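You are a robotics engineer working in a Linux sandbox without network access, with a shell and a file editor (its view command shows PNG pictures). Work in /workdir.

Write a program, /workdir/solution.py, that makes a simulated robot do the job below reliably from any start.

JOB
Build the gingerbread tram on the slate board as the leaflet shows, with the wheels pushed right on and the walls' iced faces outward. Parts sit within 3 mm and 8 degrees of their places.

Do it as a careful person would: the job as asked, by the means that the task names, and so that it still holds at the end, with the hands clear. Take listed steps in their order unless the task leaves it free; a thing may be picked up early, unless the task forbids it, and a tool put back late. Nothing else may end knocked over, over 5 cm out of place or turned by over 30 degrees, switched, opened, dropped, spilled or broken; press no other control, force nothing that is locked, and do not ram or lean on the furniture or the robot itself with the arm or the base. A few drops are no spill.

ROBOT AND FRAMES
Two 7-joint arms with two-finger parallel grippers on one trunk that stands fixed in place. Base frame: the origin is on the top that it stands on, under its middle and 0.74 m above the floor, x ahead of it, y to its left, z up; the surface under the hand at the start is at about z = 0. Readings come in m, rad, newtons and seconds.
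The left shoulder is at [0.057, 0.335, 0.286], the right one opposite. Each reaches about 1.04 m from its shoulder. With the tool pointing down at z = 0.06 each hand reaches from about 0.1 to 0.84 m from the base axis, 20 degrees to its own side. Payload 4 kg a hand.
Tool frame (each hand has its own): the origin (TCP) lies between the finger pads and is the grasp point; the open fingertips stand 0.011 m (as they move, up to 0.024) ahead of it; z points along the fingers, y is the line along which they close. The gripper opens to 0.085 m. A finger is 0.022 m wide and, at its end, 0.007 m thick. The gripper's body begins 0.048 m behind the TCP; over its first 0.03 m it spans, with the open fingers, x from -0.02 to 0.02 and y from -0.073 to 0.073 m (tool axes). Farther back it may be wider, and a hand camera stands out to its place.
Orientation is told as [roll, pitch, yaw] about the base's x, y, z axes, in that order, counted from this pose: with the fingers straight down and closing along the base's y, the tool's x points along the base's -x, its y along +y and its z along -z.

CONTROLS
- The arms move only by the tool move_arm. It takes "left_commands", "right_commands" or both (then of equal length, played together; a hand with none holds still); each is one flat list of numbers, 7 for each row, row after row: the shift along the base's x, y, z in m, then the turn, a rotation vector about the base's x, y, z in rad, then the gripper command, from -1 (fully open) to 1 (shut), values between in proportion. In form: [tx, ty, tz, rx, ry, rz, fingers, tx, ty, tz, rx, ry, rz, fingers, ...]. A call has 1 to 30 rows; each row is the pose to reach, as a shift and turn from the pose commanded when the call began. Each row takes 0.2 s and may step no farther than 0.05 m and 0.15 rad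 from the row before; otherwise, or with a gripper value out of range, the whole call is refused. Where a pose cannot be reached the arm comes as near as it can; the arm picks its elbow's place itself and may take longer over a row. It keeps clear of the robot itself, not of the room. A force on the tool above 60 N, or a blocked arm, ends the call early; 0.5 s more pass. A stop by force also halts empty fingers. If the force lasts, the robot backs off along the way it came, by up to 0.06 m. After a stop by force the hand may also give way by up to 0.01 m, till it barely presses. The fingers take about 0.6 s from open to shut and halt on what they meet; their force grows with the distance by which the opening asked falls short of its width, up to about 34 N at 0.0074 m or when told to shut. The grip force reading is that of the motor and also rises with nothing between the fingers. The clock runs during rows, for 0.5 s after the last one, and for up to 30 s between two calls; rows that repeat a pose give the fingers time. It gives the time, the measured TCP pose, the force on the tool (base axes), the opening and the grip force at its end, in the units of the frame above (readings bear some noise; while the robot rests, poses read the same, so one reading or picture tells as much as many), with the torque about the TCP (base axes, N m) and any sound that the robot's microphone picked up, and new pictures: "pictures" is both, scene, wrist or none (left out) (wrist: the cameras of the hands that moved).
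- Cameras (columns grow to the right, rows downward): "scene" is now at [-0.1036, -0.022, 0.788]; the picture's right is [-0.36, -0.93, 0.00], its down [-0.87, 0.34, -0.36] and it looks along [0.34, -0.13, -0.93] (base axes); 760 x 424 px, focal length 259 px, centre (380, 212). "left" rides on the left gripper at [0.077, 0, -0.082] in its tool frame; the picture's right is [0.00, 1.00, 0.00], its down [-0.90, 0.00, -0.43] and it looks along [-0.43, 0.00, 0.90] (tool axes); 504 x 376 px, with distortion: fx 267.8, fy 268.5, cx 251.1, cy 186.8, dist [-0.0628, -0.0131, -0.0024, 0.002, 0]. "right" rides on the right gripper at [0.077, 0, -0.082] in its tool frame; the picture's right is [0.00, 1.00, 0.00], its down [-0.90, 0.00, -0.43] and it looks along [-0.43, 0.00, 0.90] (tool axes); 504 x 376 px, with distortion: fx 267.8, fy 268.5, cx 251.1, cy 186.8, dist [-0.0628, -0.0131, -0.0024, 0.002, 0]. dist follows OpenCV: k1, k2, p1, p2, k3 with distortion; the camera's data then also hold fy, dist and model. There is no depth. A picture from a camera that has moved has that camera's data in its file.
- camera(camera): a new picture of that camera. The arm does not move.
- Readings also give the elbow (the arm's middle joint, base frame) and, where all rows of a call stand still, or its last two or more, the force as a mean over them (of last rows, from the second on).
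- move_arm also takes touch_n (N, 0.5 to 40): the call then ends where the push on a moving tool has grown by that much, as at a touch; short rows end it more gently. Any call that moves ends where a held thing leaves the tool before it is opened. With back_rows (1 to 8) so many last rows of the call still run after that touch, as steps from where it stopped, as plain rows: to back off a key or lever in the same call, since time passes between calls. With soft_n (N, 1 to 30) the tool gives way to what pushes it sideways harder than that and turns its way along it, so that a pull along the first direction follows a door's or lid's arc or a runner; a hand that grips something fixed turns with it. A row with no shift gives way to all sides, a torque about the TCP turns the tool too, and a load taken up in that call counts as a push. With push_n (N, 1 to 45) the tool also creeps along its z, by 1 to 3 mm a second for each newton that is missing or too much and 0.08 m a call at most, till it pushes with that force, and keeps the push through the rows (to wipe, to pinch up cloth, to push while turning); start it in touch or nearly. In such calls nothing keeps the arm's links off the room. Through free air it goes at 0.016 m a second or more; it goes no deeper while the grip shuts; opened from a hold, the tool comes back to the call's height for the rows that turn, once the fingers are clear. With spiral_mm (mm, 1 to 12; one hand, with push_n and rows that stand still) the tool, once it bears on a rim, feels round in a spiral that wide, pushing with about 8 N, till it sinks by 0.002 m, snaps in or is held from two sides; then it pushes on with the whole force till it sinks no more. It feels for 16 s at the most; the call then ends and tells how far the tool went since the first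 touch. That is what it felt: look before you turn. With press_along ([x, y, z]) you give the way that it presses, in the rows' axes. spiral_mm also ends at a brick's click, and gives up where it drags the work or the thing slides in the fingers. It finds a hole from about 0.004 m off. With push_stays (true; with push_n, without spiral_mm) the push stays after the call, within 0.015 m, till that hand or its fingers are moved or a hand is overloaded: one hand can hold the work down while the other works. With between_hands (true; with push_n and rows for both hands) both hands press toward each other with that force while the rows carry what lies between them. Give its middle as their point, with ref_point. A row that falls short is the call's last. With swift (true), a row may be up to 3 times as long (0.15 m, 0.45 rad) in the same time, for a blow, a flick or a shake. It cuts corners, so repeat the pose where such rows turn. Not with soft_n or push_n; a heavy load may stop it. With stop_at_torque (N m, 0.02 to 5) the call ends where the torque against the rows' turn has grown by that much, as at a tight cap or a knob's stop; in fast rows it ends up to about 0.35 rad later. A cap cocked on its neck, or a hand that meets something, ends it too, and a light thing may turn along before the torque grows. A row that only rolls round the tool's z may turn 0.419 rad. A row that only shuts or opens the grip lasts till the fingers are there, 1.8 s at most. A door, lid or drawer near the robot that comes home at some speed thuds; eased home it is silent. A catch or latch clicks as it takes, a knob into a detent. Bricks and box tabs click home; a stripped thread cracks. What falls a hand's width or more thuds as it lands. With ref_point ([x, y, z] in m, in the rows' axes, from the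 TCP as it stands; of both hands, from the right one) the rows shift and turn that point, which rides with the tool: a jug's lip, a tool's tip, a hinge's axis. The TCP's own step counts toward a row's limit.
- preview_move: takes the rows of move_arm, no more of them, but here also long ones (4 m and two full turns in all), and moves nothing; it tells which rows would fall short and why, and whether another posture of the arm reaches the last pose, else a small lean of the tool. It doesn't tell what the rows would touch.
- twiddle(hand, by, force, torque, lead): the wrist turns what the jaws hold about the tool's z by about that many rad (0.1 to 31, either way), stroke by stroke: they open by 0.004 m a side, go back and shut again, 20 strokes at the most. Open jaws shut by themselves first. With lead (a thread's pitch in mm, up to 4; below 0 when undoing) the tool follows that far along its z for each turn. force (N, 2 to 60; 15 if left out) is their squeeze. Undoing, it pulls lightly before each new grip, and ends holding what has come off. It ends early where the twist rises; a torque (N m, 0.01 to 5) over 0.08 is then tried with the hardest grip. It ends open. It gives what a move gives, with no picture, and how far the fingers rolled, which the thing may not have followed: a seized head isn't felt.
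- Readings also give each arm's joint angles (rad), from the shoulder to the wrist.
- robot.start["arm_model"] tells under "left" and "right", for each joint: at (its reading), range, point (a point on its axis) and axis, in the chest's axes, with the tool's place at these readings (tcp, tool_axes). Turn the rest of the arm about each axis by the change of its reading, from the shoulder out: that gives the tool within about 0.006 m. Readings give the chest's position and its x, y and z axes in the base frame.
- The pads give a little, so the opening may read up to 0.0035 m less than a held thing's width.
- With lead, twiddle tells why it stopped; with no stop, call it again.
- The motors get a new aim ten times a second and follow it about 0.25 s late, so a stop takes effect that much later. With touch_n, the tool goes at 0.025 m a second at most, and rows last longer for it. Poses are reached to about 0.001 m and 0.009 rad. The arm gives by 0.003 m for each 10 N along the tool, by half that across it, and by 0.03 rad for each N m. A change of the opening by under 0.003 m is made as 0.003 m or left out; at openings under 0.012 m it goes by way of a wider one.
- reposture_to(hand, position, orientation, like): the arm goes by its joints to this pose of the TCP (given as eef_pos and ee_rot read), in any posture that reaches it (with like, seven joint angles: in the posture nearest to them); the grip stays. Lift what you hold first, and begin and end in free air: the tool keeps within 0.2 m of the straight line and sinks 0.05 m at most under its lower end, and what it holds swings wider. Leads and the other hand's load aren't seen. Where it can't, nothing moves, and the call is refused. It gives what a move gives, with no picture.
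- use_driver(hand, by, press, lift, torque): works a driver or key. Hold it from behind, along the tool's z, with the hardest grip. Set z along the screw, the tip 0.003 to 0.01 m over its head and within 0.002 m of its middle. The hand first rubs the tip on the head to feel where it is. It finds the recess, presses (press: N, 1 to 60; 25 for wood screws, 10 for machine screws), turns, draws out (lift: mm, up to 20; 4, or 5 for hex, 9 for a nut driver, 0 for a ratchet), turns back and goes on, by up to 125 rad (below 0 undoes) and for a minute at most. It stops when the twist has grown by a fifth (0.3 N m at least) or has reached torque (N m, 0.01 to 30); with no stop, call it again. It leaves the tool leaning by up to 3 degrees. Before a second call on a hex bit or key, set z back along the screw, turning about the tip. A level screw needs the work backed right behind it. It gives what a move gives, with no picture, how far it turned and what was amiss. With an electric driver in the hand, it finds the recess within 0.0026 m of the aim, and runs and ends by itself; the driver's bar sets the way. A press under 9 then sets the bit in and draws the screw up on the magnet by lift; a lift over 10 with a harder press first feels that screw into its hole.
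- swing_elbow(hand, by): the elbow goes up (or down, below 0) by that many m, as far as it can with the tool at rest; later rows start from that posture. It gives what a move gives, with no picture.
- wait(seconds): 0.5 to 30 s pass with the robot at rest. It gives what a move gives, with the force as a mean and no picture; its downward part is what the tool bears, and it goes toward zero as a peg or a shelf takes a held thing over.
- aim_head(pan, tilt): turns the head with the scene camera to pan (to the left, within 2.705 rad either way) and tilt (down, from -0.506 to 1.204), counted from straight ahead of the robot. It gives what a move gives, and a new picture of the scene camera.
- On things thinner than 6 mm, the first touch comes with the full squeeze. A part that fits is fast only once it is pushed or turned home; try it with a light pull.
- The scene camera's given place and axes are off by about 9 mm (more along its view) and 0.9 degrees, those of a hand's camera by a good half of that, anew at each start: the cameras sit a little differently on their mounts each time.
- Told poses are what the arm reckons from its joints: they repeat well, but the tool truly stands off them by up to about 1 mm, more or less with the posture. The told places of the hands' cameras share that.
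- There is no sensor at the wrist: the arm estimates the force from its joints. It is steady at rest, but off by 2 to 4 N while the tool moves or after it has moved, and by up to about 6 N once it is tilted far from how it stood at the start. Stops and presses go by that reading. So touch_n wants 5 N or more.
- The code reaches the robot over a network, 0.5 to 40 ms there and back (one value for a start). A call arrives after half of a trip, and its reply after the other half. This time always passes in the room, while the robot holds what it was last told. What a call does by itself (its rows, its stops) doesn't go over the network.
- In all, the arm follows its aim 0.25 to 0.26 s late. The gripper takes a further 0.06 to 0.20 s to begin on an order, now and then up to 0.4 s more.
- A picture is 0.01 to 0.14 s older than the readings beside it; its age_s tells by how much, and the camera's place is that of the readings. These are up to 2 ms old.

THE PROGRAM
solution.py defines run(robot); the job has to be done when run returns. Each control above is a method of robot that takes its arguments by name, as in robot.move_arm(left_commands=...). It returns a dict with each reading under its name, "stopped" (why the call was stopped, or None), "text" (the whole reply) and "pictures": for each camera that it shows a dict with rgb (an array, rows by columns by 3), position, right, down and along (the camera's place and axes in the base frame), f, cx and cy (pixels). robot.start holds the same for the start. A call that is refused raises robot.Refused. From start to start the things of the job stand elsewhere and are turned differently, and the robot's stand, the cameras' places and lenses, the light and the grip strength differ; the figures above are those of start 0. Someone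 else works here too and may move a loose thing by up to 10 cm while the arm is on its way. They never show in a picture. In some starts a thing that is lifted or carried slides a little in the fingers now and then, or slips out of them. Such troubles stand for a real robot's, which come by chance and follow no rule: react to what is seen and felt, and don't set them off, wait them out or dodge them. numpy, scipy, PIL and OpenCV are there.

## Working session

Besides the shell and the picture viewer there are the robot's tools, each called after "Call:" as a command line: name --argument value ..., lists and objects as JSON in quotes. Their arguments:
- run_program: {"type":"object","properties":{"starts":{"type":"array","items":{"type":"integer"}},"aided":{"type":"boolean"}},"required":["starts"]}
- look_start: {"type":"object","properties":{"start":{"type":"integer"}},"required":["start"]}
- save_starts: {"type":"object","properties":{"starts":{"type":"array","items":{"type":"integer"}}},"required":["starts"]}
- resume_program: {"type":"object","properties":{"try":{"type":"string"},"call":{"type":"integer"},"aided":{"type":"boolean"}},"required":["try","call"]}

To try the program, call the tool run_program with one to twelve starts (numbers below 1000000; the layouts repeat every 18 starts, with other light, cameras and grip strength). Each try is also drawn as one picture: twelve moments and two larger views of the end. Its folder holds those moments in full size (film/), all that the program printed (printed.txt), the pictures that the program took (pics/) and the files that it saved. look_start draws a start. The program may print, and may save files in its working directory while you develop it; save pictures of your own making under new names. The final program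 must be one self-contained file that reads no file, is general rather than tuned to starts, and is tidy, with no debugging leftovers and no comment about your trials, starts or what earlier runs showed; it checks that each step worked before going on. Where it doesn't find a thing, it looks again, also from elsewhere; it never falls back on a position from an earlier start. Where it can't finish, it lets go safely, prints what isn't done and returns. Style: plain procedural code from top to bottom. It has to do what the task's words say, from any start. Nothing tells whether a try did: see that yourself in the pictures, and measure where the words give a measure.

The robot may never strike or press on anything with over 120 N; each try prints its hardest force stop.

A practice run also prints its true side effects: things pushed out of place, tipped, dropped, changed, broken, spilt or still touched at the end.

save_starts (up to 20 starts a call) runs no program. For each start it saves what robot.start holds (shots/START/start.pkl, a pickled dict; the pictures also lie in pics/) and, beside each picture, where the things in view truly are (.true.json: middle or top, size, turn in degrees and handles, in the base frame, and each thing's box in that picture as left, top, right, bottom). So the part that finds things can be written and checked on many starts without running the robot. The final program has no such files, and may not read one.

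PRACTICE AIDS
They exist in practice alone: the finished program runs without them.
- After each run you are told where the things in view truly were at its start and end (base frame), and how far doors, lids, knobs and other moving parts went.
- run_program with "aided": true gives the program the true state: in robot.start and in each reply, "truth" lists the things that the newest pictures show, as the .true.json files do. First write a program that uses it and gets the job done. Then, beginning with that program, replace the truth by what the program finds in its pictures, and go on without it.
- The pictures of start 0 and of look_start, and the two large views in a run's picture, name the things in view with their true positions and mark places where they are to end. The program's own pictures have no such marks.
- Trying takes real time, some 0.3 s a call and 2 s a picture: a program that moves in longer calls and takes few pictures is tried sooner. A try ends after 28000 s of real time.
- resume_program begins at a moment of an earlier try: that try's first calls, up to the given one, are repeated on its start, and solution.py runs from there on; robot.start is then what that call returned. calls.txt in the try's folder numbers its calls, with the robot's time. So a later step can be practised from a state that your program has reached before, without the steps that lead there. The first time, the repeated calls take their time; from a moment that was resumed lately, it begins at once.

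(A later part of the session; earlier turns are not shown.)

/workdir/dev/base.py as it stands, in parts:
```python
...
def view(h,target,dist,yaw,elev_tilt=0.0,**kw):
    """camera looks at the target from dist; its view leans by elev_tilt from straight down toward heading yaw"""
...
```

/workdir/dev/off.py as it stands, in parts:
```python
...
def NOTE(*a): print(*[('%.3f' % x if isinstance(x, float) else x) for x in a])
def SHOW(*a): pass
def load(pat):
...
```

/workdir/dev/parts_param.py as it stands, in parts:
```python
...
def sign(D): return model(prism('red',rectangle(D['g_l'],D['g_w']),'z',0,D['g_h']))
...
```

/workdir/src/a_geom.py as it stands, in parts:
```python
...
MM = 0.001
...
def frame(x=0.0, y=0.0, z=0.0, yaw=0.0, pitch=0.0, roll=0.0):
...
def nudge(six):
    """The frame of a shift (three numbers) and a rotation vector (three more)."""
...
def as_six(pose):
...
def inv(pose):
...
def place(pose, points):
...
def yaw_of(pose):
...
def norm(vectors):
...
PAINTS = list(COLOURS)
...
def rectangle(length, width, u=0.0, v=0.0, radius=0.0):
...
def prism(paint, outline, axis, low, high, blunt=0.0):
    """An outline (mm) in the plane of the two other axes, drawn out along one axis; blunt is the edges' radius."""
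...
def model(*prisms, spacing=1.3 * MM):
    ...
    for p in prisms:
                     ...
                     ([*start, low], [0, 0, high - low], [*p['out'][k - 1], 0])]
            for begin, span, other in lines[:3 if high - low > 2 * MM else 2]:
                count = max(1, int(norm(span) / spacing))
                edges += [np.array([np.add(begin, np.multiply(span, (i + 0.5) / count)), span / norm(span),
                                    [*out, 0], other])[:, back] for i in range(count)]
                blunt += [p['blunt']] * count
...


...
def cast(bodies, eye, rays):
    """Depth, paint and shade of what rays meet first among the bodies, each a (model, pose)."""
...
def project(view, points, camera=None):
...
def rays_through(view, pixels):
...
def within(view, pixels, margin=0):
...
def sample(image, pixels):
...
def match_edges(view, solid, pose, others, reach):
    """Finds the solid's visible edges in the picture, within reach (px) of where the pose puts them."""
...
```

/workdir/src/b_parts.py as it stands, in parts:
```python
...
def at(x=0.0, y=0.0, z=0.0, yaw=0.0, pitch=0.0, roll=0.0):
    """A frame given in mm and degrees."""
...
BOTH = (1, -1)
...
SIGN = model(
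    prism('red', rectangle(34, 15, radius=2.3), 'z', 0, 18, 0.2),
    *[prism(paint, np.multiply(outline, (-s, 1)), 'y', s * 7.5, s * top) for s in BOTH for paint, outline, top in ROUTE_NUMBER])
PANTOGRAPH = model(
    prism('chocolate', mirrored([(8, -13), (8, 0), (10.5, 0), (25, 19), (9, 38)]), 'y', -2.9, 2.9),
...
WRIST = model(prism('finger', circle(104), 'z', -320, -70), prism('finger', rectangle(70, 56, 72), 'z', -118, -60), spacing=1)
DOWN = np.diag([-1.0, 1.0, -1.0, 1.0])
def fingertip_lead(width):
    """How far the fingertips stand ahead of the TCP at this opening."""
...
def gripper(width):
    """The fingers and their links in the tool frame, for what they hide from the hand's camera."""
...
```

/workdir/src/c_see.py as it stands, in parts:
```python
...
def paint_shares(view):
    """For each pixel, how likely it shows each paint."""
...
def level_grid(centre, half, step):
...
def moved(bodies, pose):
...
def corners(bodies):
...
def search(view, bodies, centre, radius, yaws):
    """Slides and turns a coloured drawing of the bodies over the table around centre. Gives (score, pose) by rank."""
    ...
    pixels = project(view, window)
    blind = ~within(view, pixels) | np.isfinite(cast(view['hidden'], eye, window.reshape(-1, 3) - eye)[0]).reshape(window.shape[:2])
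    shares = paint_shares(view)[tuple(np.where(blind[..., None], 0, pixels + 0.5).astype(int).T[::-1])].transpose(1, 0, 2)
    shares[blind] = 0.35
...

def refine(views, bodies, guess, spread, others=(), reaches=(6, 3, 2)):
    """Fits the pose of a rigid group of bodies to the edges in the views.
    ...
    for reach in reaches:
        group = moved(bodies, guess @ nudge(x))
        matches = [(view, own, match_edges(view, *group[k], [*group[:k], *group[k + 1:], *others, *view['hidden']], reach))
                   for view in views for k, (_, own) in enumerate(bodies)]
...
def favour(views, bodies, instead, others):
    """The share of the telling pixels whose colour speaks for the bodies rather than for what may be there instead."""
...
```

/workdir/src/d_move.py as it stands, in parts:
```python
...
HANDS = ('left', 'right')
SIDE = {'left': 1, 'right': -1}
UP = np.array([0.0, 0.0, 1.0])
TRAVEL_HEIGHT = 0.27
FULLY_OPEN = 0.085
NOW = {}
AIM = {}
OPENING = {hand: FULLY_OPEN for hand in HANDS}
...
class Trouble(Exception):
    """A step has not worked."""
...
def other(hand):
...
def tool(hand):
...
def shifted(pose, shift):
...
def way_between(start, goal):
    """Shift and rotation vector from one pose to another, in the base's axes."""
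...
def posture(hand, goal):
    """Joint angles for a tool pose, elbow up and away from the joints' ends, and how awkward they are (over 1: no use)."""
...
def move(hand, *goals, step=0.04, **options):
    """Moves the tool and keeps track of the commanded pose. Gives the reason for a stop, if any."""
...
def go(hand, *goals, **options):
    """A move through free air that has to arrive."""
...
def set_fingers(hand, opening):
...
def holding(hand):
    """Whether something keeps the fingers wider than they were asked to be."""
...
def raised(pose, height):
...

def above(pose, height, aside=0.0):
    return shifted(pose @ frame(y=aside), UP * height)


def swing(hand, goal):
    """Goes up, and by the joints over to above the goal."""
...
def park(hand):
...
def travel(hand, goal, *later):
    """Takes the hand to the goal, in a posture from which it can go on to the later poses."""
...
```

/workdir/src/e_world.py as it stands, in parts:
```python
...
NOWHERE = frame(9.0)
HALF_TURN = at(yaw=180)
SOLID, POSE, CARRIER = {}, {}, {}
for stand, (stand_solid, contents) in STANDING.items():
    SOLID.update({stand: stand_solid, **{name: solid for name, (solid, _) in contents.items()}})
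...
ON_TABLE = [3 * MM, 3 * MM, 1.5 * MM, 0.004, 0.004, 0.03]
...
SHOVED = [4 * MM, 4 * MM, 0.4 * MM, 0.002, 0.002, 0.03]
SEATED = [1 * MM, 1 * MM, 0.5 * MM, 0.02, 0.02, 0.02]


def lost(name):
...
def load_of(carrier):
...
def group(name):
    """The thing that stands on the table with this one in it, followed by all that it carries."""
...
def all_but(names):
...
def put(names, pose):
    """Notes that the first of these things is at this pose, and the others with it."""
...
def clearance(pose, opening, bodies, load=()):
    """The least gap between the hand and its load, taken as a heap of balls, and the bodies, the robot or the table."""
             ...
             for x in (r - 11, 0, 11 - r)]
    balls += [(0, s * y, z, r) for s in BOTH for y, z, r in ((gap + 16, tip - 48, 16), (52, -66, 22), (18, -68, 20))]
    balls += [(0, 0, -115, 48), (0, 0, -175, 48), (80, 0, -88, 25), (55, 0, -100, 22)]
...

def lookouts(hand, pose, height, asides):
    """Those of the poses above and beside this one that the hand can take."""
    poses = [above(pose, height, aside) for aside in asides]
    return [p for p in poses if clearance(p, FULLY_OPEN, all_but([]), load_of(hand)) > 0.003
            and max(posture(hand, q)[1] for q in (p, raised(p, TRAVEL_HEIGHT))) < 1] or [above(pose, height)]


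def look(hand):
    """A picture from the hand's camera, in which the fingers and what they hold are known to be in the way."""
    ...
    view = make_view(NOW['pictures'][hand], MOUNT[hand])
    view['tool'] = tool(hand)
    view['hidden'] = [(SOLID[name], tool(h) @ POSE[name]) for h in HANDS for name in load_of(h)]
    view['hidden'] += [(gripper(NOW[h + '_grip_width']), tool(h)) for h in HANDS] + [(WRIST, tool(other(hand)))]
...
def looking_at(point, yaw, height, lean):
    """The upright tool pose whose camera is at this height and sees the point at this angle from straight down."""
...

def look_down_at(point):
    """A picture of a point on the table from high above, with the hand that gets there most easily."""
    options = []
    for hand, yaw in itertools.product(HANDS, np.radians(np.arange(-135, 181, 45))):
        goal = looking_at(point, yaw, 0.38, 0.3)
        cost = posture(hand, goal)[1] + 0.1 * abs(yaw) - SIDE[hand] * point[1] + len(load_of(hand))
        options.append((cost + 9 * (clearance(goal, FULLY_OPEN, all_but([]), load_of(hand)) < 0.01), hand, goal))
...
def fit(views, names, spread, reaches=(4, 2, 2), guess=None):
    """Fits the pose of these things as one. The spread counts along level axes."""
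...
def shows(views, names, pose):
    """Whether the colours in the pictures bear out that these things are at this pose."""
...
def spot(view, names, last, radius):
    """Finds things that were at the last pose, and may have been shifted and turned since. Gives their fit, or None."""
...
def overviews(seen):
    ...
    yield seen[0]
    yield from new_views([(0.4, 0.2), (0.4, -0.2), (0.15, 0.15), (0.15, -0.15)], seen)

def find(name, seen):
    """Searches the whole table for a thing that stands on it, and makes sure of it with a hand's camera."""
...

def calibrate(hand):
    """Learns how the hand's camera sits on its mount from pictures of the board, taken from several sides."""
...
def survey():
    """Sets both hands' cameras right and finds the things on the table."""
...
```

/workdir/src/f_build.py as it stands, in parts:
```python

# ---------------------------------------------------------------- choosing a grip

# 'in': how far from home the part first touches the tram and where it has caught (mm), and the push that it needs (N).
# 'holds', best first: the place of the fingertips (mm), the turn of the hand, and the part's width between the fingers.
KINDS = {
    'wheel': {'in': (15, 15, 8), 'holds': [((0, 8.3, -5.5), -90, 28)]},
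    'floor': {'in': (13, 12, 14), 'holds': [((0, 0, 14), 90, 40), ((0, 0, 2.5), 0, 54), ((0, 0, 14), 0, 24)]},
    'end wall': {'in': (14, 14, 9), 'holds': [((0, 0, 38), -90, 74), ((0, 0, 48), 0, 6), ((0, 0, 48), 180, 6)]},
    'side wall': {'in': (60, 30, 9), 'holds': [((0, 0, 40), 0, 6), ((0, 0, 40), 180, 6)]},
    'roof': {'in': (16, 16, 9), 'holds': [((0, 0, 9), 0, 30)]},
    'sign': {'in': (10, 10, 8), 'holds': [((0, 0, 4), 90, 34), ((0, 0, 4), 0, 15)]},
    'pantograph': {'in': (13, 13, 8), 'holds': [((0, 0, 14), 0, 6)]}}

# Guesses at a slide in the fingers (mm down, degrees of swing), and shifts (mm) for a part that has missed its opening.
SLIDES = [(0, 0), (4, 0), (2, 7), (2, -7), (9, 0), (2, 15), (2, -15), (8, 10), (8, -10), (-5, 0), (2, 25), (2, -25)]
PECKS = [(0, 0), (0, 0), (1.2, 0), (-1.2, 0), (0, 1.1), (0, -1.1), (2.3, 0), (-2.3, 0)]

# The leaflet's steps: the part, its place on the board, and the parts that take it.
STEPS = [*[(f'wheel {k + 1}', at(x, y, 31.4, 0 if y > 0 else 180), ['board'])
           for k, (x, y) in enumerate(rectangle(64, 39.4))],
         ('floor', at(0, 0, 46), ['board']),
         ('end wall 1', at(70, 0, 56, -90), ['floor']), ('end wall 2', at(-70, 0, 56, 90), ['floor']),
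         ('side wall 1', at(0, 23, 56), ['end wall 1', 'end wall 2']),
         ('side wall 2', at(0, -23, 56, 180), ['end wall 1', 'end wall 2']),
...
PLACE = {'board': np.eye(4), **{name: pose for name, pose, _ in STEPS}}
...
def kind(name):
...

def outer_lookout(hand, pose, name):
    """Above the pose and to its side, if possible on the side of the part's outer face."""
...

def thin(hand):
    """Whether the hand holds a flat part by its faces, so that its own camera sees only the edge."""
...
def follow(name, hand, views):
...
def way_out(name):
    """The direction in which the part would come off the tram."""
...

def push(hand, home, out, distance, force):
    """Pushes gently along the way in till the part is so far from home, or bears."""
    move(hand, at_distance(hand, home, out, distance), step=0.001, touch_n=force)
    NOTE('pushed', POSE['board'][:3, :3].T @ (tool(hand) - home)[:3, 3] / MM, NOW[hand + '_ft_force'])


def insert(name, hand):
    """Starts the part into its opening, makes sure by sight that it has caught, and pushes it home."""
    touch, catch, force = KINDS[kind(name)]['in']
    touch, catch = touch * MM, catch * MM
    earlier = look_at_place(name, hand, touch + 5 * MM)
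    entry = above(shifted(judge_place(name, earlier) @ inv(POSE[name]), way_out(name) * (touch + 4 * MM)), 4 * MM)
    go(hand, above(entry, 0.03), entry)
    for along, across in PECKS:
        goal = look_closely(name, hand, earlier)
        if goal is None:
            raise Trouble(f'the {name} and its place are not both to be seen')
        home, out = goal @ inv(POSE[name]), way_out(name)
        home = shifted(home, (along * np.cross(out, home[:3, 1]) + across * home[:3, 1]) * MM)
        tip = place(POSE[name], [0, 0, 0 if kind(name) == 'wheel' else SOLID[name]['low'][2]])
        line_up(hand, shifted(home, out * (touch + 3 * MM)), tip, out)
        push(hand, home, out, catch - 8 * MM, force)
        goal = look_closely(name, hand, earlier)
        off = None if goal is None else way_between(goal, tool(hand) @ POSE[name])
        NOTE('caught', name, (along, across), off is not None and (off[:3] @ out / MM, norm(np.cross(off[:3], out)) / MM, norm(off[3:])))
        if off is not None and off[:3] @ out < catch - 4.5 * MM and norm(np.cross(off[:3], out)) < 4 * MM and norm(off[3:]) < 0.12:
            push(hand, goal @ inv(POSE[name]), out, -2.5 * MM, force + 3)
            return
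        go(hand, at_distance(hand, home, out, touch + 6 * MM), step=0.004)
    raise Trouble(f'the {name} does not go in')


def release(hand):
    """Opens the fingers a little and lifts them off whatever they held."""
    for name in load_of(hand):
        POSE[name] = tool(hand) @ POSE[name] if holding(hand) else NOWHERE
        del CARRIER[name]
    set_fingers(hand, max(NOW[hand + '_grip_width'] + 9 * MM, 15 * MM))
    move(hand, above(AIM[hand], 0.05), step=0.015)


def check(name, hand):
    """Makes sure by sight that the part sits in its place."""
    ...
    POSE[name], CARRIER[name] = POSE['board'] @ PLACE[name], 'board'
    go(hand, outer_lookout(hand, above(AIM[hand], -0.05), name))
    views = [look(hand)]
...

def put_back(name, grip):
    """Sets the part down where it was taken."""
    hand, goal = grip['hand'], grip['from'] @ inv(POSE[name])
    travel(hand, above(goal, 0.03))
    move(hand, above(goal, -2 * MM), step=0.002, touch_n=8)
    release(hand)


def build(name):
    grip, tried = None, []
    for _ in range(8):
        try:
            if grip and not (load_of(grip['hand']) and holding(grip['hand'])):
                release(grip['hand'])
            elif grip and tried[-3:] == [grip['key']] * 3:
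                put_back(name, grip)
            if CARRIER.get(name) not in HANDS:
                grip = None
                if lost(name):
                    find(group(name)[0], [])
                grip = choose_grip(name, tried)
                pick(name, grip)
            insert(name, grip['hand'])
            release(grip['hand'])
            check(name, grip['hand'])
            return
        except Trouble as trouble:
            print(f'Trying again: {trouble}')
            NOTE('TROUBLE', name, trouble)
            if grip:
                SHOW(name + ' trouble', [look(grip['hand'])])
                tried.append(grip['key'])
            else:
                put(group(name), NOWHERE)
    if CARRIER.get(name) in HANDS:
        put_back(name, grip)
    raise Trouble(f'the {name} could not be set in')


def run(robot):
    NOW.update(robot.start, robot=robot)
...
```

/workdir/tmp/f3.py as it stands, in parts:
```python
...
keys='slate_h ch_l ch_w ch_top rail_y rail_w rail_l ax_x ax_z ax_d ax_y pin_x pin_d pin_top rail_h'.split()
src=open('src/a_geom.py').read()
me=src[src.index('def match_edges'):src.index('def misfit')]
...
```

View /workdir/tmp/a.png

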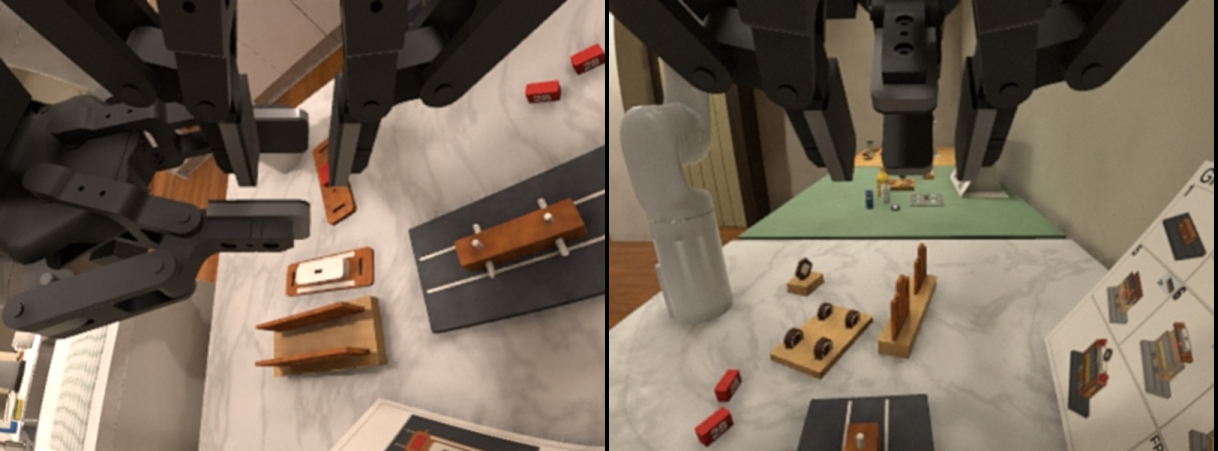

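```bash
cd /workdir && cp -r src tmp/src_v1 && python - <<'E'
def sub(p,a,b,n=1):
    s=open(p).read(); assert s.count(a)>=1,(p,a); open(p,'w').write(s.replace(a,b) if n==0 else s.replace(a,b,n))
# geom tidy
sub('src/a_geom.py','for begin, span, other in lines','for begin, span, second in lines')
sub('src/a_geom.py','[*out, 0], other])','[*out, 0], second])')
sub('src/c_see.py','''        group = moved(bodies, guess @ nudge(x))
        matches = [(view, own, match_edges(view, *group[k], [*group[:k], *group[k + 1:], *others, *view['hidden']], reach))''','''        posed = moved(bodies, guess @ nudge(x))
        matches = [(view, own, match_edges(view, *posed[k], [*posed[:k], *posed[k + 1:], *others, *view['hidden']], reach))''')
sub('src/b_parts.py','''    prism('red', rectangle(34, 15, radius=2.3), 'z', 0, 18, 0.2),
''','''    prism('red', rectangle(34, 15, radius=2.3), 'z', 0, 18, 0.2),
    prism('hollow', rectangle(24.6, 6.6), 'z', -0.02, 0),
''')
# search: blind only to what is in front of the bodies or has their colour
sub('src/c_see.py','''    blind = ~within(view, pixels) | np.isfinite(cast(view['hidden'], eye, window.reshape(-1, 3) - eye)[0]).reshape(window.shape[:2])
''','''    known_depth, known_paint, _ = (a.reshape(window.shape[:2]) for a in cast(view['hidden'], eye, window.reshape(-1, 3) - eye))
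    blind = ~within(view, pixels) | (known_depth < 1) | (known_paint == bodies[0][0]['prisms'][0]['paint'])
''')
sub('src/d_move.py','''def above(pose, height, aside=0.0):
    return shifted(pose @ frame(y=aside), UP * height)
''','''def above(pose, height):
    return shifted(pose, UP * height)


def behind(pose, distance, aside=0.0):
    """The tool pose drawn back along the fingers, and moved along the line on which they close."""
    return pose @ frame(y=aside, z=-distance)


def tilt(pose):
    return np.arccos(np.clip(-pose[2, 2], -1, 1))
''')
p='src/e_world.py'
sub(p,'''    balls += [(0, s * y, z, r) for s in BOTH''','''    balls += [(x, s * (gap + y), tip - 0.5, 0.5) for s in BOTH for x in (-10.5, 10.5) for y in (0.5, 6.5)]
    balls += [(0, s * y, z, r) for s in BOTH''')
sub(p,'''def lookouts(hand, pose, height, asides):
    """Those of the poses above and beside this one that the hand can take."""
    poses = [above(pose, height, aside) for aside in asides]
    return [p for p in poses if clearance(p, FULLY_OPEN, all_but([]), load_of(hand)) > 0.003
            and max(posture(hand, q)[1] for q in (p, raised(p, TRAVEL_HEIGHT))) < 1] or [above(pose, height)]
''','''def awkwardness(hand, pose):
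    """How hard it is for the hand to come down to this pose (over 1: no use)."""
    return max(posture(hand, p)[1] for p in (pose, raised(pose, TRAVEL_HEIGHT)))


def lookouts(hand, pose, distance, asides):
    """Those of the poses behind and beside this one that the hand can take."""
    poses = [behind(pose, distance, aside) for aside in asides]
    return [p for p in poses if clearance(p, FULLY_OPEN, all_but([]), load_of(hand)) > 0.003
            and awkwardness(hand, p) < 1] or [behind(pose, distance)]
''')
sub(p,'''    view['tool'] = tool(hand)
''','''    view['hand'], view['tool'] = hand, tool(hand)
''')
sub(p,'''def look_down_at(point):
    """A picture of a point on the table from high above, with the hand that gets there most easily."""
    options = []
    for hand, yaw in itertools.product(HANDS, np.radians(np.arange(-135, 181, 45))):
        goal = looking_at(point, yaw, 0.38, 0.3)
        cost = posture(hand, goal)[1] + 0.1 * abs(yaw)''','''def look_down_at(point, height=0.38):
    """A picture of a point on the table from above, with the hand that gets there most easily."""
    options = []
    for hand, yaw in itertools.product(HANDS, np.radians(np.arange(-135, 181, 45))):
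        goal = looking_at(point, yaw, height, 0.3)
        cost = awkwardness(hand, goal) + 0.1 * abs(yaw)''')
sub(p,'''def calibrate(hand):''','''def look_twice(point, height):
    """Two pictures of a point from above, taken some way apart."""
    first = look_down_at(point, height)
    hand = first['hand']
    go(hand, lookouts(hand, AIM[hand], 0, np.multiply(height, (0.35, -0.35)))[0])
    return [first, look(hand)]


def fit_fallen(views, name, point):
    """Tries the part in every attitude around this point, and fits the likeliest ones. Gives the best fit, or None."""
    solid, scene = SOLID[name], dict(views[0], hidden=views[0]['hidden'] + all_but([name]))
    size, guesses = norm(solid['high'] - solid['low']), []
    for pitch in range(-90, 91, 30):
        for roll in np.linspace(0, 360, 1 if abs(pitch) == 90 else 8 if abs(pitch) == 60 else 12, endpoint=False):
            attitude = frame(z=point[2]) @ at(pitch=pitch, roll=roll) @ frame(*-(solid['low'] + solid['high']) / 2)
            attitude = above(attitude, max(-corners([(solid, attitude)])[:, 2].min(), 0))
            best = search(scene, [(solid, attitude)], point, size / 3, np.radians(range(0, 360, 15)))[:2]
            guesses += [(score, pose @ attitude) for score, pose in best]
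    fits = [fit(views, [name], TUMBLED, (10, 6, 3), guess) for _, guess in sorted(guesses, key=lambda guess: -guess[0])[:30]]
    fits = [fit(views, [name], TUMBLED, (4, 2, 2), found['pose']) for found in sorted(fits, key=merit)[-8:]]
    best = max(fits, key=merit, default=None)
    NOTE('fallen', name, point / MM, [(round(f['share'], 2), f['count']) for f in sorted(fits, key=merit)[::-1]], best and as_six(best['pose']) / MM)
    return best if best and best['share'] > 0.5 and best['count'] >= 20 and shows(views, [name], best['pose']) else None


def find_fallen(name, near):
    """Searches for a part that may lie anywhere and anyhow, beginning near this point."""
    for centre in [near, *TABLE_QUARTERS]:
        try:
            for point in strays(look_twice(centre, 0.38), SOLID[name], centre, all_but([name])):
                views = look_twice(point, point[2] + 0.24)
                for closer in strays(views, SOLID[name], point, all_but([name]))[:1]:
                    found = fit_fallen(views, name, closer)
                    if found:
                        POSE[name] = found['pose']
                        SHOW(name + ' fallen', views)
                        return
                SHOW(name + ' nothing', views)
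        except Trouble as trouble:
            print(f'No picture from there: {trouble}')
    raise Trouble(f'the {name} is nowhere to be seen')


def calibrate(hand):''')
sub(p,"[(0.4, 0.2), (0.4, -0.2), (0.15, 0.15), (0.15, -0.15)], seen)","TABLE_QUARTERS, seen)")
sub(p,"HALF_TURN = at(yaw=180)\n","HALF_TURN = at(yaw=180)\nTABLE_QUARTERS = [(0.4, 0.2), (0.4, -0.2), (0.15, 0.15), (0.15, -0.15)]\n")
sub(p,"SEATED = [1 * MM, 1 * MM, 0.5 * MM, 0.02, 0.02, 0.02]\n","SEATED = [1 * MM, 1 * MM, 0.5 * MM, 0.02, 0.02, 0.02]\nTUMBLED = [10 * MM] * 3 + [0.2] * 3\n")
sub('src/c_see.py','''def refine(views''','''def unexplained(view, solid, known):
    """At half size, where the picture shows one of the solid's colours and the known bodies don't account for it."""
    shares = paint_shares(view)[::2, ::2]
    pixels = 2 * np.stack(np.meshgrid(*map(np.arange, shares.shape[1::-1])), -1)
    paint = cast(known + view['hidden'], view['camera'][:3, 3], rays_through(view, pixels))[1].reshape(shares.shape[:2])
    masked = (paint >= PAINTS.index('hollow')) | (paint == PAINTS.index('print'))
    own = {p['paint'] for p in solid['prisms']} - {PAINTS.index('icing'), PAINTS.index('hollow')}
    return sum(shares[..., k] * (1 - cv2.dilate(np.uint8(masked | (paint == k)), np.ones((5, 5)))) for k in own).astype(np.float32)


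def strays(views, solid, centre, known):
    """The likeliest points around centre where both pictures show something of the solid's colours that isn't known."""
    maps, step = [unexplained(view, solid, known) for view in views], 2.5 * MM
    size = norm(solid['high'] - solid['low'])
    grids = np.array([level_grid((*centre[:2], z), 100, step) for z in np.arange(0.003, 0.17, 0.006)])
    agreement = []
    for grid in grids:
        first, second = (sample(image, project(view, grid) / 2) * within(view, project(view, grid)) for view, image in zip(views, maps))
        agreement.append(cv2.GaussianBlur(np.float32(2 * np.minimum(first, second) - np.maximum(first, second) / 2), None, size / 5 / step))
    agreement = np.array(agreement) / (1 + (norm(grids[..., :2] - centre[:2]) / 0.2) ** 2)
    points = []
    while len(points) < 2 and agreement.max() > 0.03:
        points.append(grids[np.unravel_index(agreement.argmax(), agreement.shape)])
        NOTE('stray', points[-1] / MM, float(agreement.max()))
        agreement[norm(grids[..., :2] - points[-1][:2]) < size] = 0
    return points


def refine(views''')
sub('src/c_see.py',"masked = (paint >= PAINTS.index('hollow')) | (paint == PAINTS.index('print'))","masked = paint >= PAINTS.index('hollow')")

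s=open('src/f_build.py').read()
a=s.index("# ---------------------------------------------------------------- choosing a grip"); b=s.index("# Guesses at a slide")
s=s[:a]+'''# ---------------------------------------------------------------- choosing a grip

# 'in': how far from home the part first touches the tram and where it has caught (mm), and the push that it needs (N).
# 'ends': how far its openings lie from its middle (mm).
# 'holds', best first: the point between the pads, the axis along which they close, the part's width there, and how far
# the fingertips may go beyond the point (mm).
KINDS = {
    'wheel': {'in': (15, 7, 11), 'ends': 0, 'holds': [((0, 8.3, 0), 'x', 28, 12)]},
    'floor': {'in': (13, 7.5, 20), 'ends': 32,
              'holds': [((0, 0, 17), 'x', 40, 6), ((0, 0, 5), 'y', 54, 8), ((0, 0, 17), 'y', 24, 6)]},
    'end wall': {'in': (14, 6, 12), 'ends': 0, 'holds': [((0, 0, 44), 'x', 74, 7), ((0, 0, 56), 'y', 6, 9)]},
    'side wall': {'in': (60, 22, 12), 'ends': 70,
                  'holds': [((0, 0, 52), 'y', 6, 13), ((45, 0, 30), 'z', 60, 7), ((-45, 0, 30), 'z', 60, 7)]},
    'roof': {'in': (16, 8, 12), 'ends': 70,
             'holds': [((0, 0, 13), 'y', 30, 6), ((45, 0, 3), 'y', 56, 8), ((-45, 0, 3), 'y', 56, 8)]},
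    'sign': {'in': (10, 2, 11), 'ends': 0,
             'holds': [((0, 0, 9), 'x', 34, 8), ((0, 0, 9), 'y', 15, 8), ((0, 0, 9), 'z', 18, 8)]},
    'pantograph': {'in': (13, 5, 11), 'ends': 0, 'holds': [((0, 0, 24), 'y', 6, 10), ((0, 0, 19), 'x', 50, 7)]}}
CLOSING = {'x': at(yaw=90), 'y': at(), 'z': at(roll=90)}

'''+s[b:]
a=s.index("def outer_lookout"); b=s.index("def thin(hand)")
s=s[:a]+'''def alike_turns(name):
    """The turns that leave the part as it looks."""
    if kind(name) == 'wheel':
        return [at(yaw=yaw, pitch=spin) for yaw in (0, 180) for spin in range(0, 360, 45)]
    return [np.eye(4)] if 'wall' in name else [np.eye(4), HALF_TURN]


def grips(name, hand):
    """Every way for the hand to hold the part. It is cheaper with the camera on the side of the outer face."""
    for (rank, (centre, axis, width, depth)), (k, turn), lean, flip in itertools.product(
            enumerate(KINDS[kind(name)]['holds']), enumerate(alike_turns(name)), range(0, 360, 15), (0, 180)):
        hold = at(*centre) @ CLOSING[axis] @ at(pitch=lean) @ at(yaw=flip) @ DOWN
        yield {'key': (hand, rank, k, lean, flip), 'hand': hand, 'turn': turn, 'width': width * MM, 'depth': depth * MM,
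               'hold': behind(hold, fingertip_lead(width * MM) - depth * MM),
               'opening': min((width + (10 if kind(name) == 'wheel' else 16)) * MM, FULLY_OPEN),
               'cost': 0.5 * rank + 0.8 * max(-hold[1, 0], 0)}


def cleared(name, grip, obstacles=()):
    """The grip made just shallow enough to touch nothing but the part at each of its stations, with its whole cost."""
    def gap(back, openings, own):
        return min(clearance(behind(pose @ grip['hold'], back), opening, [*all_but([name]), *obstacles, (SOLID[name], pose @ own)])
                   for pose in grip['stations'] for opening in openings)

    back, openings = grip['depth'], (grip['width'] + 2 * MM, grip['opening'])
    if gap(back, openings, np.eye(4)) < 0.7 * MM:
        return dict(grip, cost=np.inf)
    for step in (8 * MM, 4 * MM, 2 * MM, 1 * MM, 0.5 * MM):
        if back - step > -0.1 * MM and gap(back - step, openings, np.eye(4)) >= 0.7 * MM:
            back -= step
    hold = behind(grip['hold'], back)
    cost = grip['cost'] + 0.6 * (back / grip['depth']) ** 2 + 100 * max(0.004 - gap(back + 0.004, openings[1:], NOWHERE), 0)
    cost += 2 * sum(awkwardness(grip['hand'], pose @ hold) for pose in grip['stations'][bool(obstacles):])
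    return dict(grip, hold=hold, cost=cost)


def cheapest(options, judge):
    """The best of the options. The judge adds the cost that takes long to work out, while an option can still win."""
    best = {'cost': 7}
    for option in sorted(options, key=lambda option: option['cost']):
        if option['cost'] < best['cost']:
            best = min(best, judge(option), key=lambda option: option['cost'])
    if 'hand' not in best:
        raise Trouble('there is no way to take hold of it')
    NOTE('grip', best.get('key'), best['cost'], len(best.get('stations', [])), 'hold' in best and best['hold'][:3, 3] / MM)
    return best


def choose_grip(name, tried):
    """The best hand and hold for the part as it lies: one that also reaches its place, or else one to pass it on from."""
    options, end = [], POSE['board'] @ PLACE[name]
    for grip in itertools.chain(*(grips(name, hand) for hand in HANDS)):
        start = POSE[name] @ grip['turn']
        leans = tilt(start @ grip['hold']), tilt(end @ grip['hold'])
        cost = grip['cost'] + 1.5 * leans[0] + 0.5 * abs(start[1, 3] - SIDE[grip['hand']] * 0.3) + 0.4 * tried.count(grip['key'])
        if leans[0] < 0.9:
            options.append(dict(grip, cost=cost + 2.5, stations=[start]))
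        if leans[0] < 0.9 and leans[1] < 0.6:
            options.append(dict(grip, cost=cost + 1.5 * leans[1], stations=[start, end]))
    return cheapest(options, lambda grip: cleared(name, grip))


# ---------------------------------------------------------------- taking a part

def outer_lookout(hand, pose, name):
    """Behind the pose and to its side, if possible on the side of the part's outer face."""
    aside = 0.06 * np.sign(pose[:3, 1] @ POSE[name][:3, 1] + 0.5)
    return lookouts(hand, pose, 0.08, (aside, -aside))[0]


def lose(name):
    CARRIER.pop(name, None)
    POSE[name] = NOWHERE


def close_on(name, grip, pose):
    """Brings the open fingers round the part, which is at this pose, and closes them gently."""
    hand, goal = grip['hand'], pose @ grip['hold']
    move(hand, goal, step=0.005, touch_n=10)
    if norm((tool(hand) - goal)[:3, 3]) > 3 * MM:
        raise Trouble(f'the fingers have met something on their way to the {name}')
    width = set_fingers(hand, max(grip['width'] - 5 * MM, grip['width'] / 2))
    NOTE('width', width / MM, NOW[hand + '_finger_force'], NOW[hand + '_ft_force'])
    if not holding(hand) or width > grip['width'] + 2 * MM:
        raise Trouble(f'the fingers have missed the {name}')
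    POSE[name], CARRIER[name] = inv(tool(hand)) @ pose, hand


def pick(name, grip):
    hand, hold, names = grip['hand'], grip['turn'] @ grip['hold'], group(name)
    planned = POSE[name] @ hold
    OPENING[hand] = grip['opening']
    travel(hand, outer_lookout(hand, planned, name), planned)
    views = [look(hand)]
    found = spot(views[0], names, POSE[names[0]], 0.13)
    if found is None:
        SHOW(name + ' unseen', views)
        put(names, NOWHERE)
        raise Trouble(f'the {names[0]} is not where it was seen')
    put(names, found['pose'])
    change = way_between(planned, POSE[name] @ hold)
    if norm(change[:3]) > 10 * MM or norm(change[3:]) > 0.15:
        raise Trouble(f'the {names[0]} has been moved')
    turned = POSE[name] @ HALF_TURN
    if 'wall' in name and favour(views, [(SOLID[name], turned)], [(SOLID[name], POSE[name])], all_but([name])) > 0.5:
        POSE[name] = turned
        raise Trouble(f'the {name} has its iced face the other way')

    hover = fingertip_lead(grip['opening']) + 8 * MM - corners([(SOLID[name], inv(hold))])[:, 2].min()
    go(hand, behind(POSE[name] @ hold, max(hover, 0.07)), behind(POSE[name] @ hold, hover))
    views.append(look(hand))
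    put(names, fit(views, names, ON_TABLE)['pose'])
    found = fit(views, [name], SEATED)
    NOTE('part', name, as_six(inv(POSE[name]) @ found['pose']) / MM, found['share'], found['count'], 'z', POSE[names[0]][2, 3] / MM)
    if found['share'] < 0.5:
        SHOW(name + ' unclear', views)
        lose(name)
        raise Trouble(f'the {name} is not as expected')
    POSE[name] = found['pose']
    SHOW(name + ' pick', views)

    grip['from'] = POSE[name] @ grip['turn']
    go(hand, behind(POSE[name] @ hold, hover))
    close_on(name, grip, grip['from'])
    go(hand, above(AIM[hand], 0.025), step=0.004)


def release(hand):
    """Opens the fingers a little and draws them back from whatever they held."""
    for name in load_of(hand):
        POSE[name] = tool(hand) @ POSE[name] if holding(hand) else NOWHERE
        del CARRIER[name]
    set_fingers(hand, max(NOW[hand + '_grip_width'] + 9 * MM, 15 * MM))
    move(hand, behind(AIM[hand], 0.05), step=0.015)


def choose_meeting(name, giver, grip):
    """Poses high over the table in which the giver can hold the part out and the other hand can take this grip."""
    def judge(option):
        poses = (giver, option['give']), (grip['hand'], option['take'])
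        if min(clearance(pose, FULLY_OPEN, all_but([]), load_of(hand)) for hand, pose in poses) < 0.01:
            return dict(option, cost=np.inf)
        return dict(option, cost=option['cost'] + sum(posture(hand, behind(pose, back))[1] for hand, pose in poses for back in (0, 0.12)))

    options = []
    for heading, lean, spin in itertools.product((60, 90, 120), (60, 90), range(0, 360, 45)):
        give = frame(0.38, 0, 0.29) @ at(yaw=SIDE[giver] * heading) @ at(pitch=lean) @ at(yaw=spin) @ DOWN
        take = give @ POSE[name] @ grip['turn'] @ grip['hold']
        options.append({'hand': giver, 'give': give, 'take': take, 'cost': tilt(take)})
    best = cheapest(options, judge)
    return best['give'], best['take']


def hand_over(name, old):
    """Passes the part to the other hand, in a grip that suits its place. Gives that grip."""
    giver, taker = old['hand'], other(old['hand'])
    move(giver, raised(AIM[giver], TRAVEL_HEIGHT))
    follow(name, giver, [look(giver)])
    open_air, end = frame(1, 0, 1), POSE['board'] @ PLACE[name]
    giving_hand = [(solid, open_air) for solid in (gripper(old['width']), gripper(old['opening']), WRIST)]
    options = [dict(grip, cost=grip['cost'] + 3 * tilt(end @ grip['hold']), stations=[open_air @ POSE[name] @ grip['turn'], end])
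               for grip in grips(name, taker) if tilt(end @ grip['hold']) < 0.6]
    grip = cheapest(options, lambda grip: cleared(name, grip, giving_hand))
    give, take = choose_meeting(name, giver, grip)

    OPENING[taker] = grip['opening']
    swing(giver, behind(give, 0.12))
    swing(taker, behind(take, 0.12))
    go(giver, give)
    go(taker, behind(take, 0.05))
    SHOW(name + ' meet', [look(taker), look(giver)])
    try:
        close_on(name, grip, tool(giver) @ POSE[name] @ grip['turn'])
    except Trouble:
        release(taker)
        raise
    set_fingers(giver, old['opening'])
    move(giver, behind(give, 0.12), step=0.015)
    bottom = corners([(SOLID[name], old['from'])])[:, 2].min()
    grip['from'] = frame(*old['from'][:2, 3], bottom - SOLID[name]['low'][2], yaw_of(end))
    return grip


'''+s[b:]
a=s.index("def push(hand"); b=s.index("def check(name")
s=s[:a]+'''def push(hand, home, out, distance, force):
    """Pushes gently along the way in till the part is so far from home, or bears. Gives the distance that is left."""
    move(hand, at_distance(hand, home, out, distance), step=0.001, touch_n=force)
    NOTE('pushed', POSE['board'][:3, :3].T @ (tool(hand) - home)[:3, 3] / MM, NOW[hand + '_ft_force'])
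    return (tool(hand) - home)[:3, 3] @ out


def has_caught(name, pose, goal):
    """Whether the part, at this pose, has entered at both its ends and stands straight."""
    ends = np.outer(BOTH, [KINDS[kind(name)]['ends'] * MM, 0, 0])
    off, out = place(pose, ends) - place(goal, ends), way_out(name)
    NOTE('caught', name, off @ out / MM, norm(np.cross(off, out)) / MM, norm(way_between(goal, pose)[3:]))
    return (max(off @ out) < (KINDS[kind(name)]['in'][1] + 3.7) * MM and norm(np.cross(off, out)).max() < 4 * MM
            and norm(way_between(goal, pose)[3:]) < 0.12)


def insert(name, hand):
    """Starts the part into its opening, makes sure by sight that it has caught, and pushes it home."""
    touch, catch, force = np.multiply(KINDS[kind(name)]['in'], (MM, MM, 1))
    earlier = look_at_place(name, hand, touch + 5 * MM)
    entry = above(shifted(judge_place(name, earlier) @ inv(POSE[name]), way_out(name) * (touch + 4 * MM)), 4 * MM)
    go(hand, above(entry, 0.03), entry)
    for along, across in PECKS:
        goal = look_closely(name, hand, earlier)
        if goal is None:
            raise Trouble(f'the {name} and its place are not both to be seen')
        home, out = goal @ inv(POSE[name]), way_out(name)
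        home = shifted(home, (along * np.cross(out, home[:3, 1]) + across * home[:3, 1]) * MM)
        tip = place(POSE[name], [0, 0, 0 if kind(name) == 'wheel' else SOLID[name]['low'][2]])
        line_up(hand, shifted(home, out * (touch + 3 * MM)), tip, out)
        push(hand, home, out, catch, 9)
        goal = look_closely(name, hand, earlier)
        if goal is not None and has_caught(name, tool(hand) @ POSE[name], goal):
            if push(hand, goal @ inv(POSE[name]), out, -2.5 * MM, force) < 4 * MM:
                return
        go(hand, at_distance(hand, home, out, touch + 6 * MM), step=0.004)
    raise Trouble(f'the {name} does not go in')


'''+s[b:]
s=s.replace("outer_lookout(hand, above(AIM[hand], -0.05), name)","outer_lookout(hand, behind(AIM[hand], -0.05), name)")
a=s.index("def put_back"); 
s=s[:a]+'''def put_back(name, grip):
    """Sets the part down where it was taken."""
    hand, goal = grip['hand'], grip['from'] @ inv(POSE[name])
    travel(hand, above(goal, 0.03))
    move(hand, above(goal, -2 * MM), step=0.002, touch_n=8)
    release(hand)


def locate(name, near):
    """Finds the part again: with its holder, or on its own."""
    if name in CARRIER:
        find(CARRIER[name], [])
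        return
    find_fallen(name, near)
    if kind(name) == 'wheel':
        POSE[name] = POSE[name] @ frame(pitch=np.arctan2(POSE[name][2, 0], POSE[name][2, 2]))


def build(name):
    """Sets one part in, and begins again from whatever state a mishap leaves."""
    grip, tried, near = None, [], POSE['board'][:3, 3]
    for _ in range(10):
        try:
            if grip and not (load_of(grip['hand']) and holding(grip['hand'])):
                release(grip['hand'])
            elif grip and tried[-3:] == [grip['key']] * 3:
                put_back(name, grip)
            if CARRIER.get(name) not in HANDS:
                grip = None
                if lost(name):
                    locate(name, near)
                grip = choose_grip(name, tried)
                pick(name, grip)
            if len(grip['stations']) == 1:
                grip = hand_over(name, grip)
            insert(name, grip['hand'])
            release(grip['hand'])
            check(name, grip['hand'])
            return
        except Trouble as trouble:
            print(f'Trying the {name} again: {trouble}')
            NOTE('TROUBLE', name, trouble)
            if grip:
                SHOW(name + ' trouble', [look(grip['hand'])])
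                tried.append(grip['key'])
                near = tool(grip['hand'])[:3, 3]
            else:
                put(group(name), NOWHERE)
    if CARRIER.get(name) in HANDS:
        put_back(name, grip)
    raise Trouble(f'the {name} could not be set in')


def finish():
    """Takes the hands out of the way and tells what is left to do."""
    for hand in HANDS:
        try:
            if load_of(hand):
                move(hand, above(AIM[hand], -AIM[hand][2, 3]), step=0.015, touch_n=8)
                release(hand)
            park(hand)
        except Trouble as trouble:
            print(f'The {hand} hand stays where it is: {trouble}')
    missing = [name for name, _, _ in STEPS if CARRIER.get(name) != 'board']
    print('Not done: ' + ', '.join(missing) if missing else 'The tram is built.')


def run(robot):
    NOW.update(robot.start, robot=robot)
    AIM.update({hand: tool(hand) for hand in HANDS})
    try:
        survey()
        for name, _, _ in STEPS:
            build(name)
    except Trouble as trouble:
        print(f'Stopping: {trouble}')
    finish()
'''
open('src/f_build.py','w').write(s)
E
dev/build.sh; cat > tmp/g1.py <<'E'
exec(open('/workdir/dev/off.py').read())
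load(sys.argv[1])
for name,_,_ in STEPS:
    t=time.time(); g=choose_grip(name,[]); tips=place(g['hold'],[0,0,fingertip_lead(g['width'])])/MM
    print('   ',name,'tips',tips,'%.1fs'%(time.time()-t))
    POSE[name],CARRIER[name]=POSE['board']@PLACE[name],'board'
E
python tmp/g1.py 024_start20/s0*survey
```

```text
1521 solution.py
grip ('right', 0, 8, 0, 180) 1.315 2 [ 0.    8.3  16.49]
    wheel 1 tips [ 0.   8.3 -6.5] 3.0s
grip ('left', 0, 8, 0, 180) 0.529 2 [ 0.    8.3  16.49]
    wheel 2 tips [ 0.   8.3 -6.5] 1.2s
grip ('right', 0, 0, 0, 180) 0.534 2 [ 0.    8.3  16.49]
    wheel 3 tips [ 0.   8.3 -6.5] 1.2s
grip ('right', 0, 8, 0, 180) 0.577 2 [ 0.    8.3  16.49]
    wheel 4 tips [ 0.   8.3 -6.5] 1.3s
grip ('left', 0, 1, 0, 180) 0.465 2 [ 0.   0.  32.7]
    floor tips [ 0.  0. 11.] 0.4s
grip ('left', 1, 0, 0, 180) 0.691 2 [ 0.    0.   70.97]
    end wall 1 tips [ 0.  0. 47.] 0.8s
grip ('right', 0, 0, 0, 180) 0.412 2 [ 0.    0.   51.55]
    end wall 2 tips [ 0.  0. 37.] 0.5s
grip ('right', 0, 0, 0, 0) 0.151 2 [ 0.    0.   62.97]
    side wall 1 tips [ 0.  0. 39.] 0.5s
grip ('right', 0, 0, 0, 0) 0.171 2 [ 0.    0.   62.97]
    side wall 2 tips [ 0.  0. 39.] 0.4s
grip ('right', 0, 1, 0, 180) 0.401 2 [ 0.    0.   29.82]
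    roof tips [0. 0. 7.] 1.6s
grip ('right', 0, 1, 0, 180) 0.596 2 [ 0.    0.   24.42]
    sign 1 tips [0. 0. 2.] 1.2s
grip ('left', 0, 1, 0, 180) 0.211 2 [ 0.    0.   24.42]
    sign 2 tips [0. 0. 2.] 1.3s
grip ('right', 0, 0, 345, 0) 1.472 2 [-3.62  0.   37.49]
    pantograph tips [ 2.59  0.   14.34] 5.5s
```

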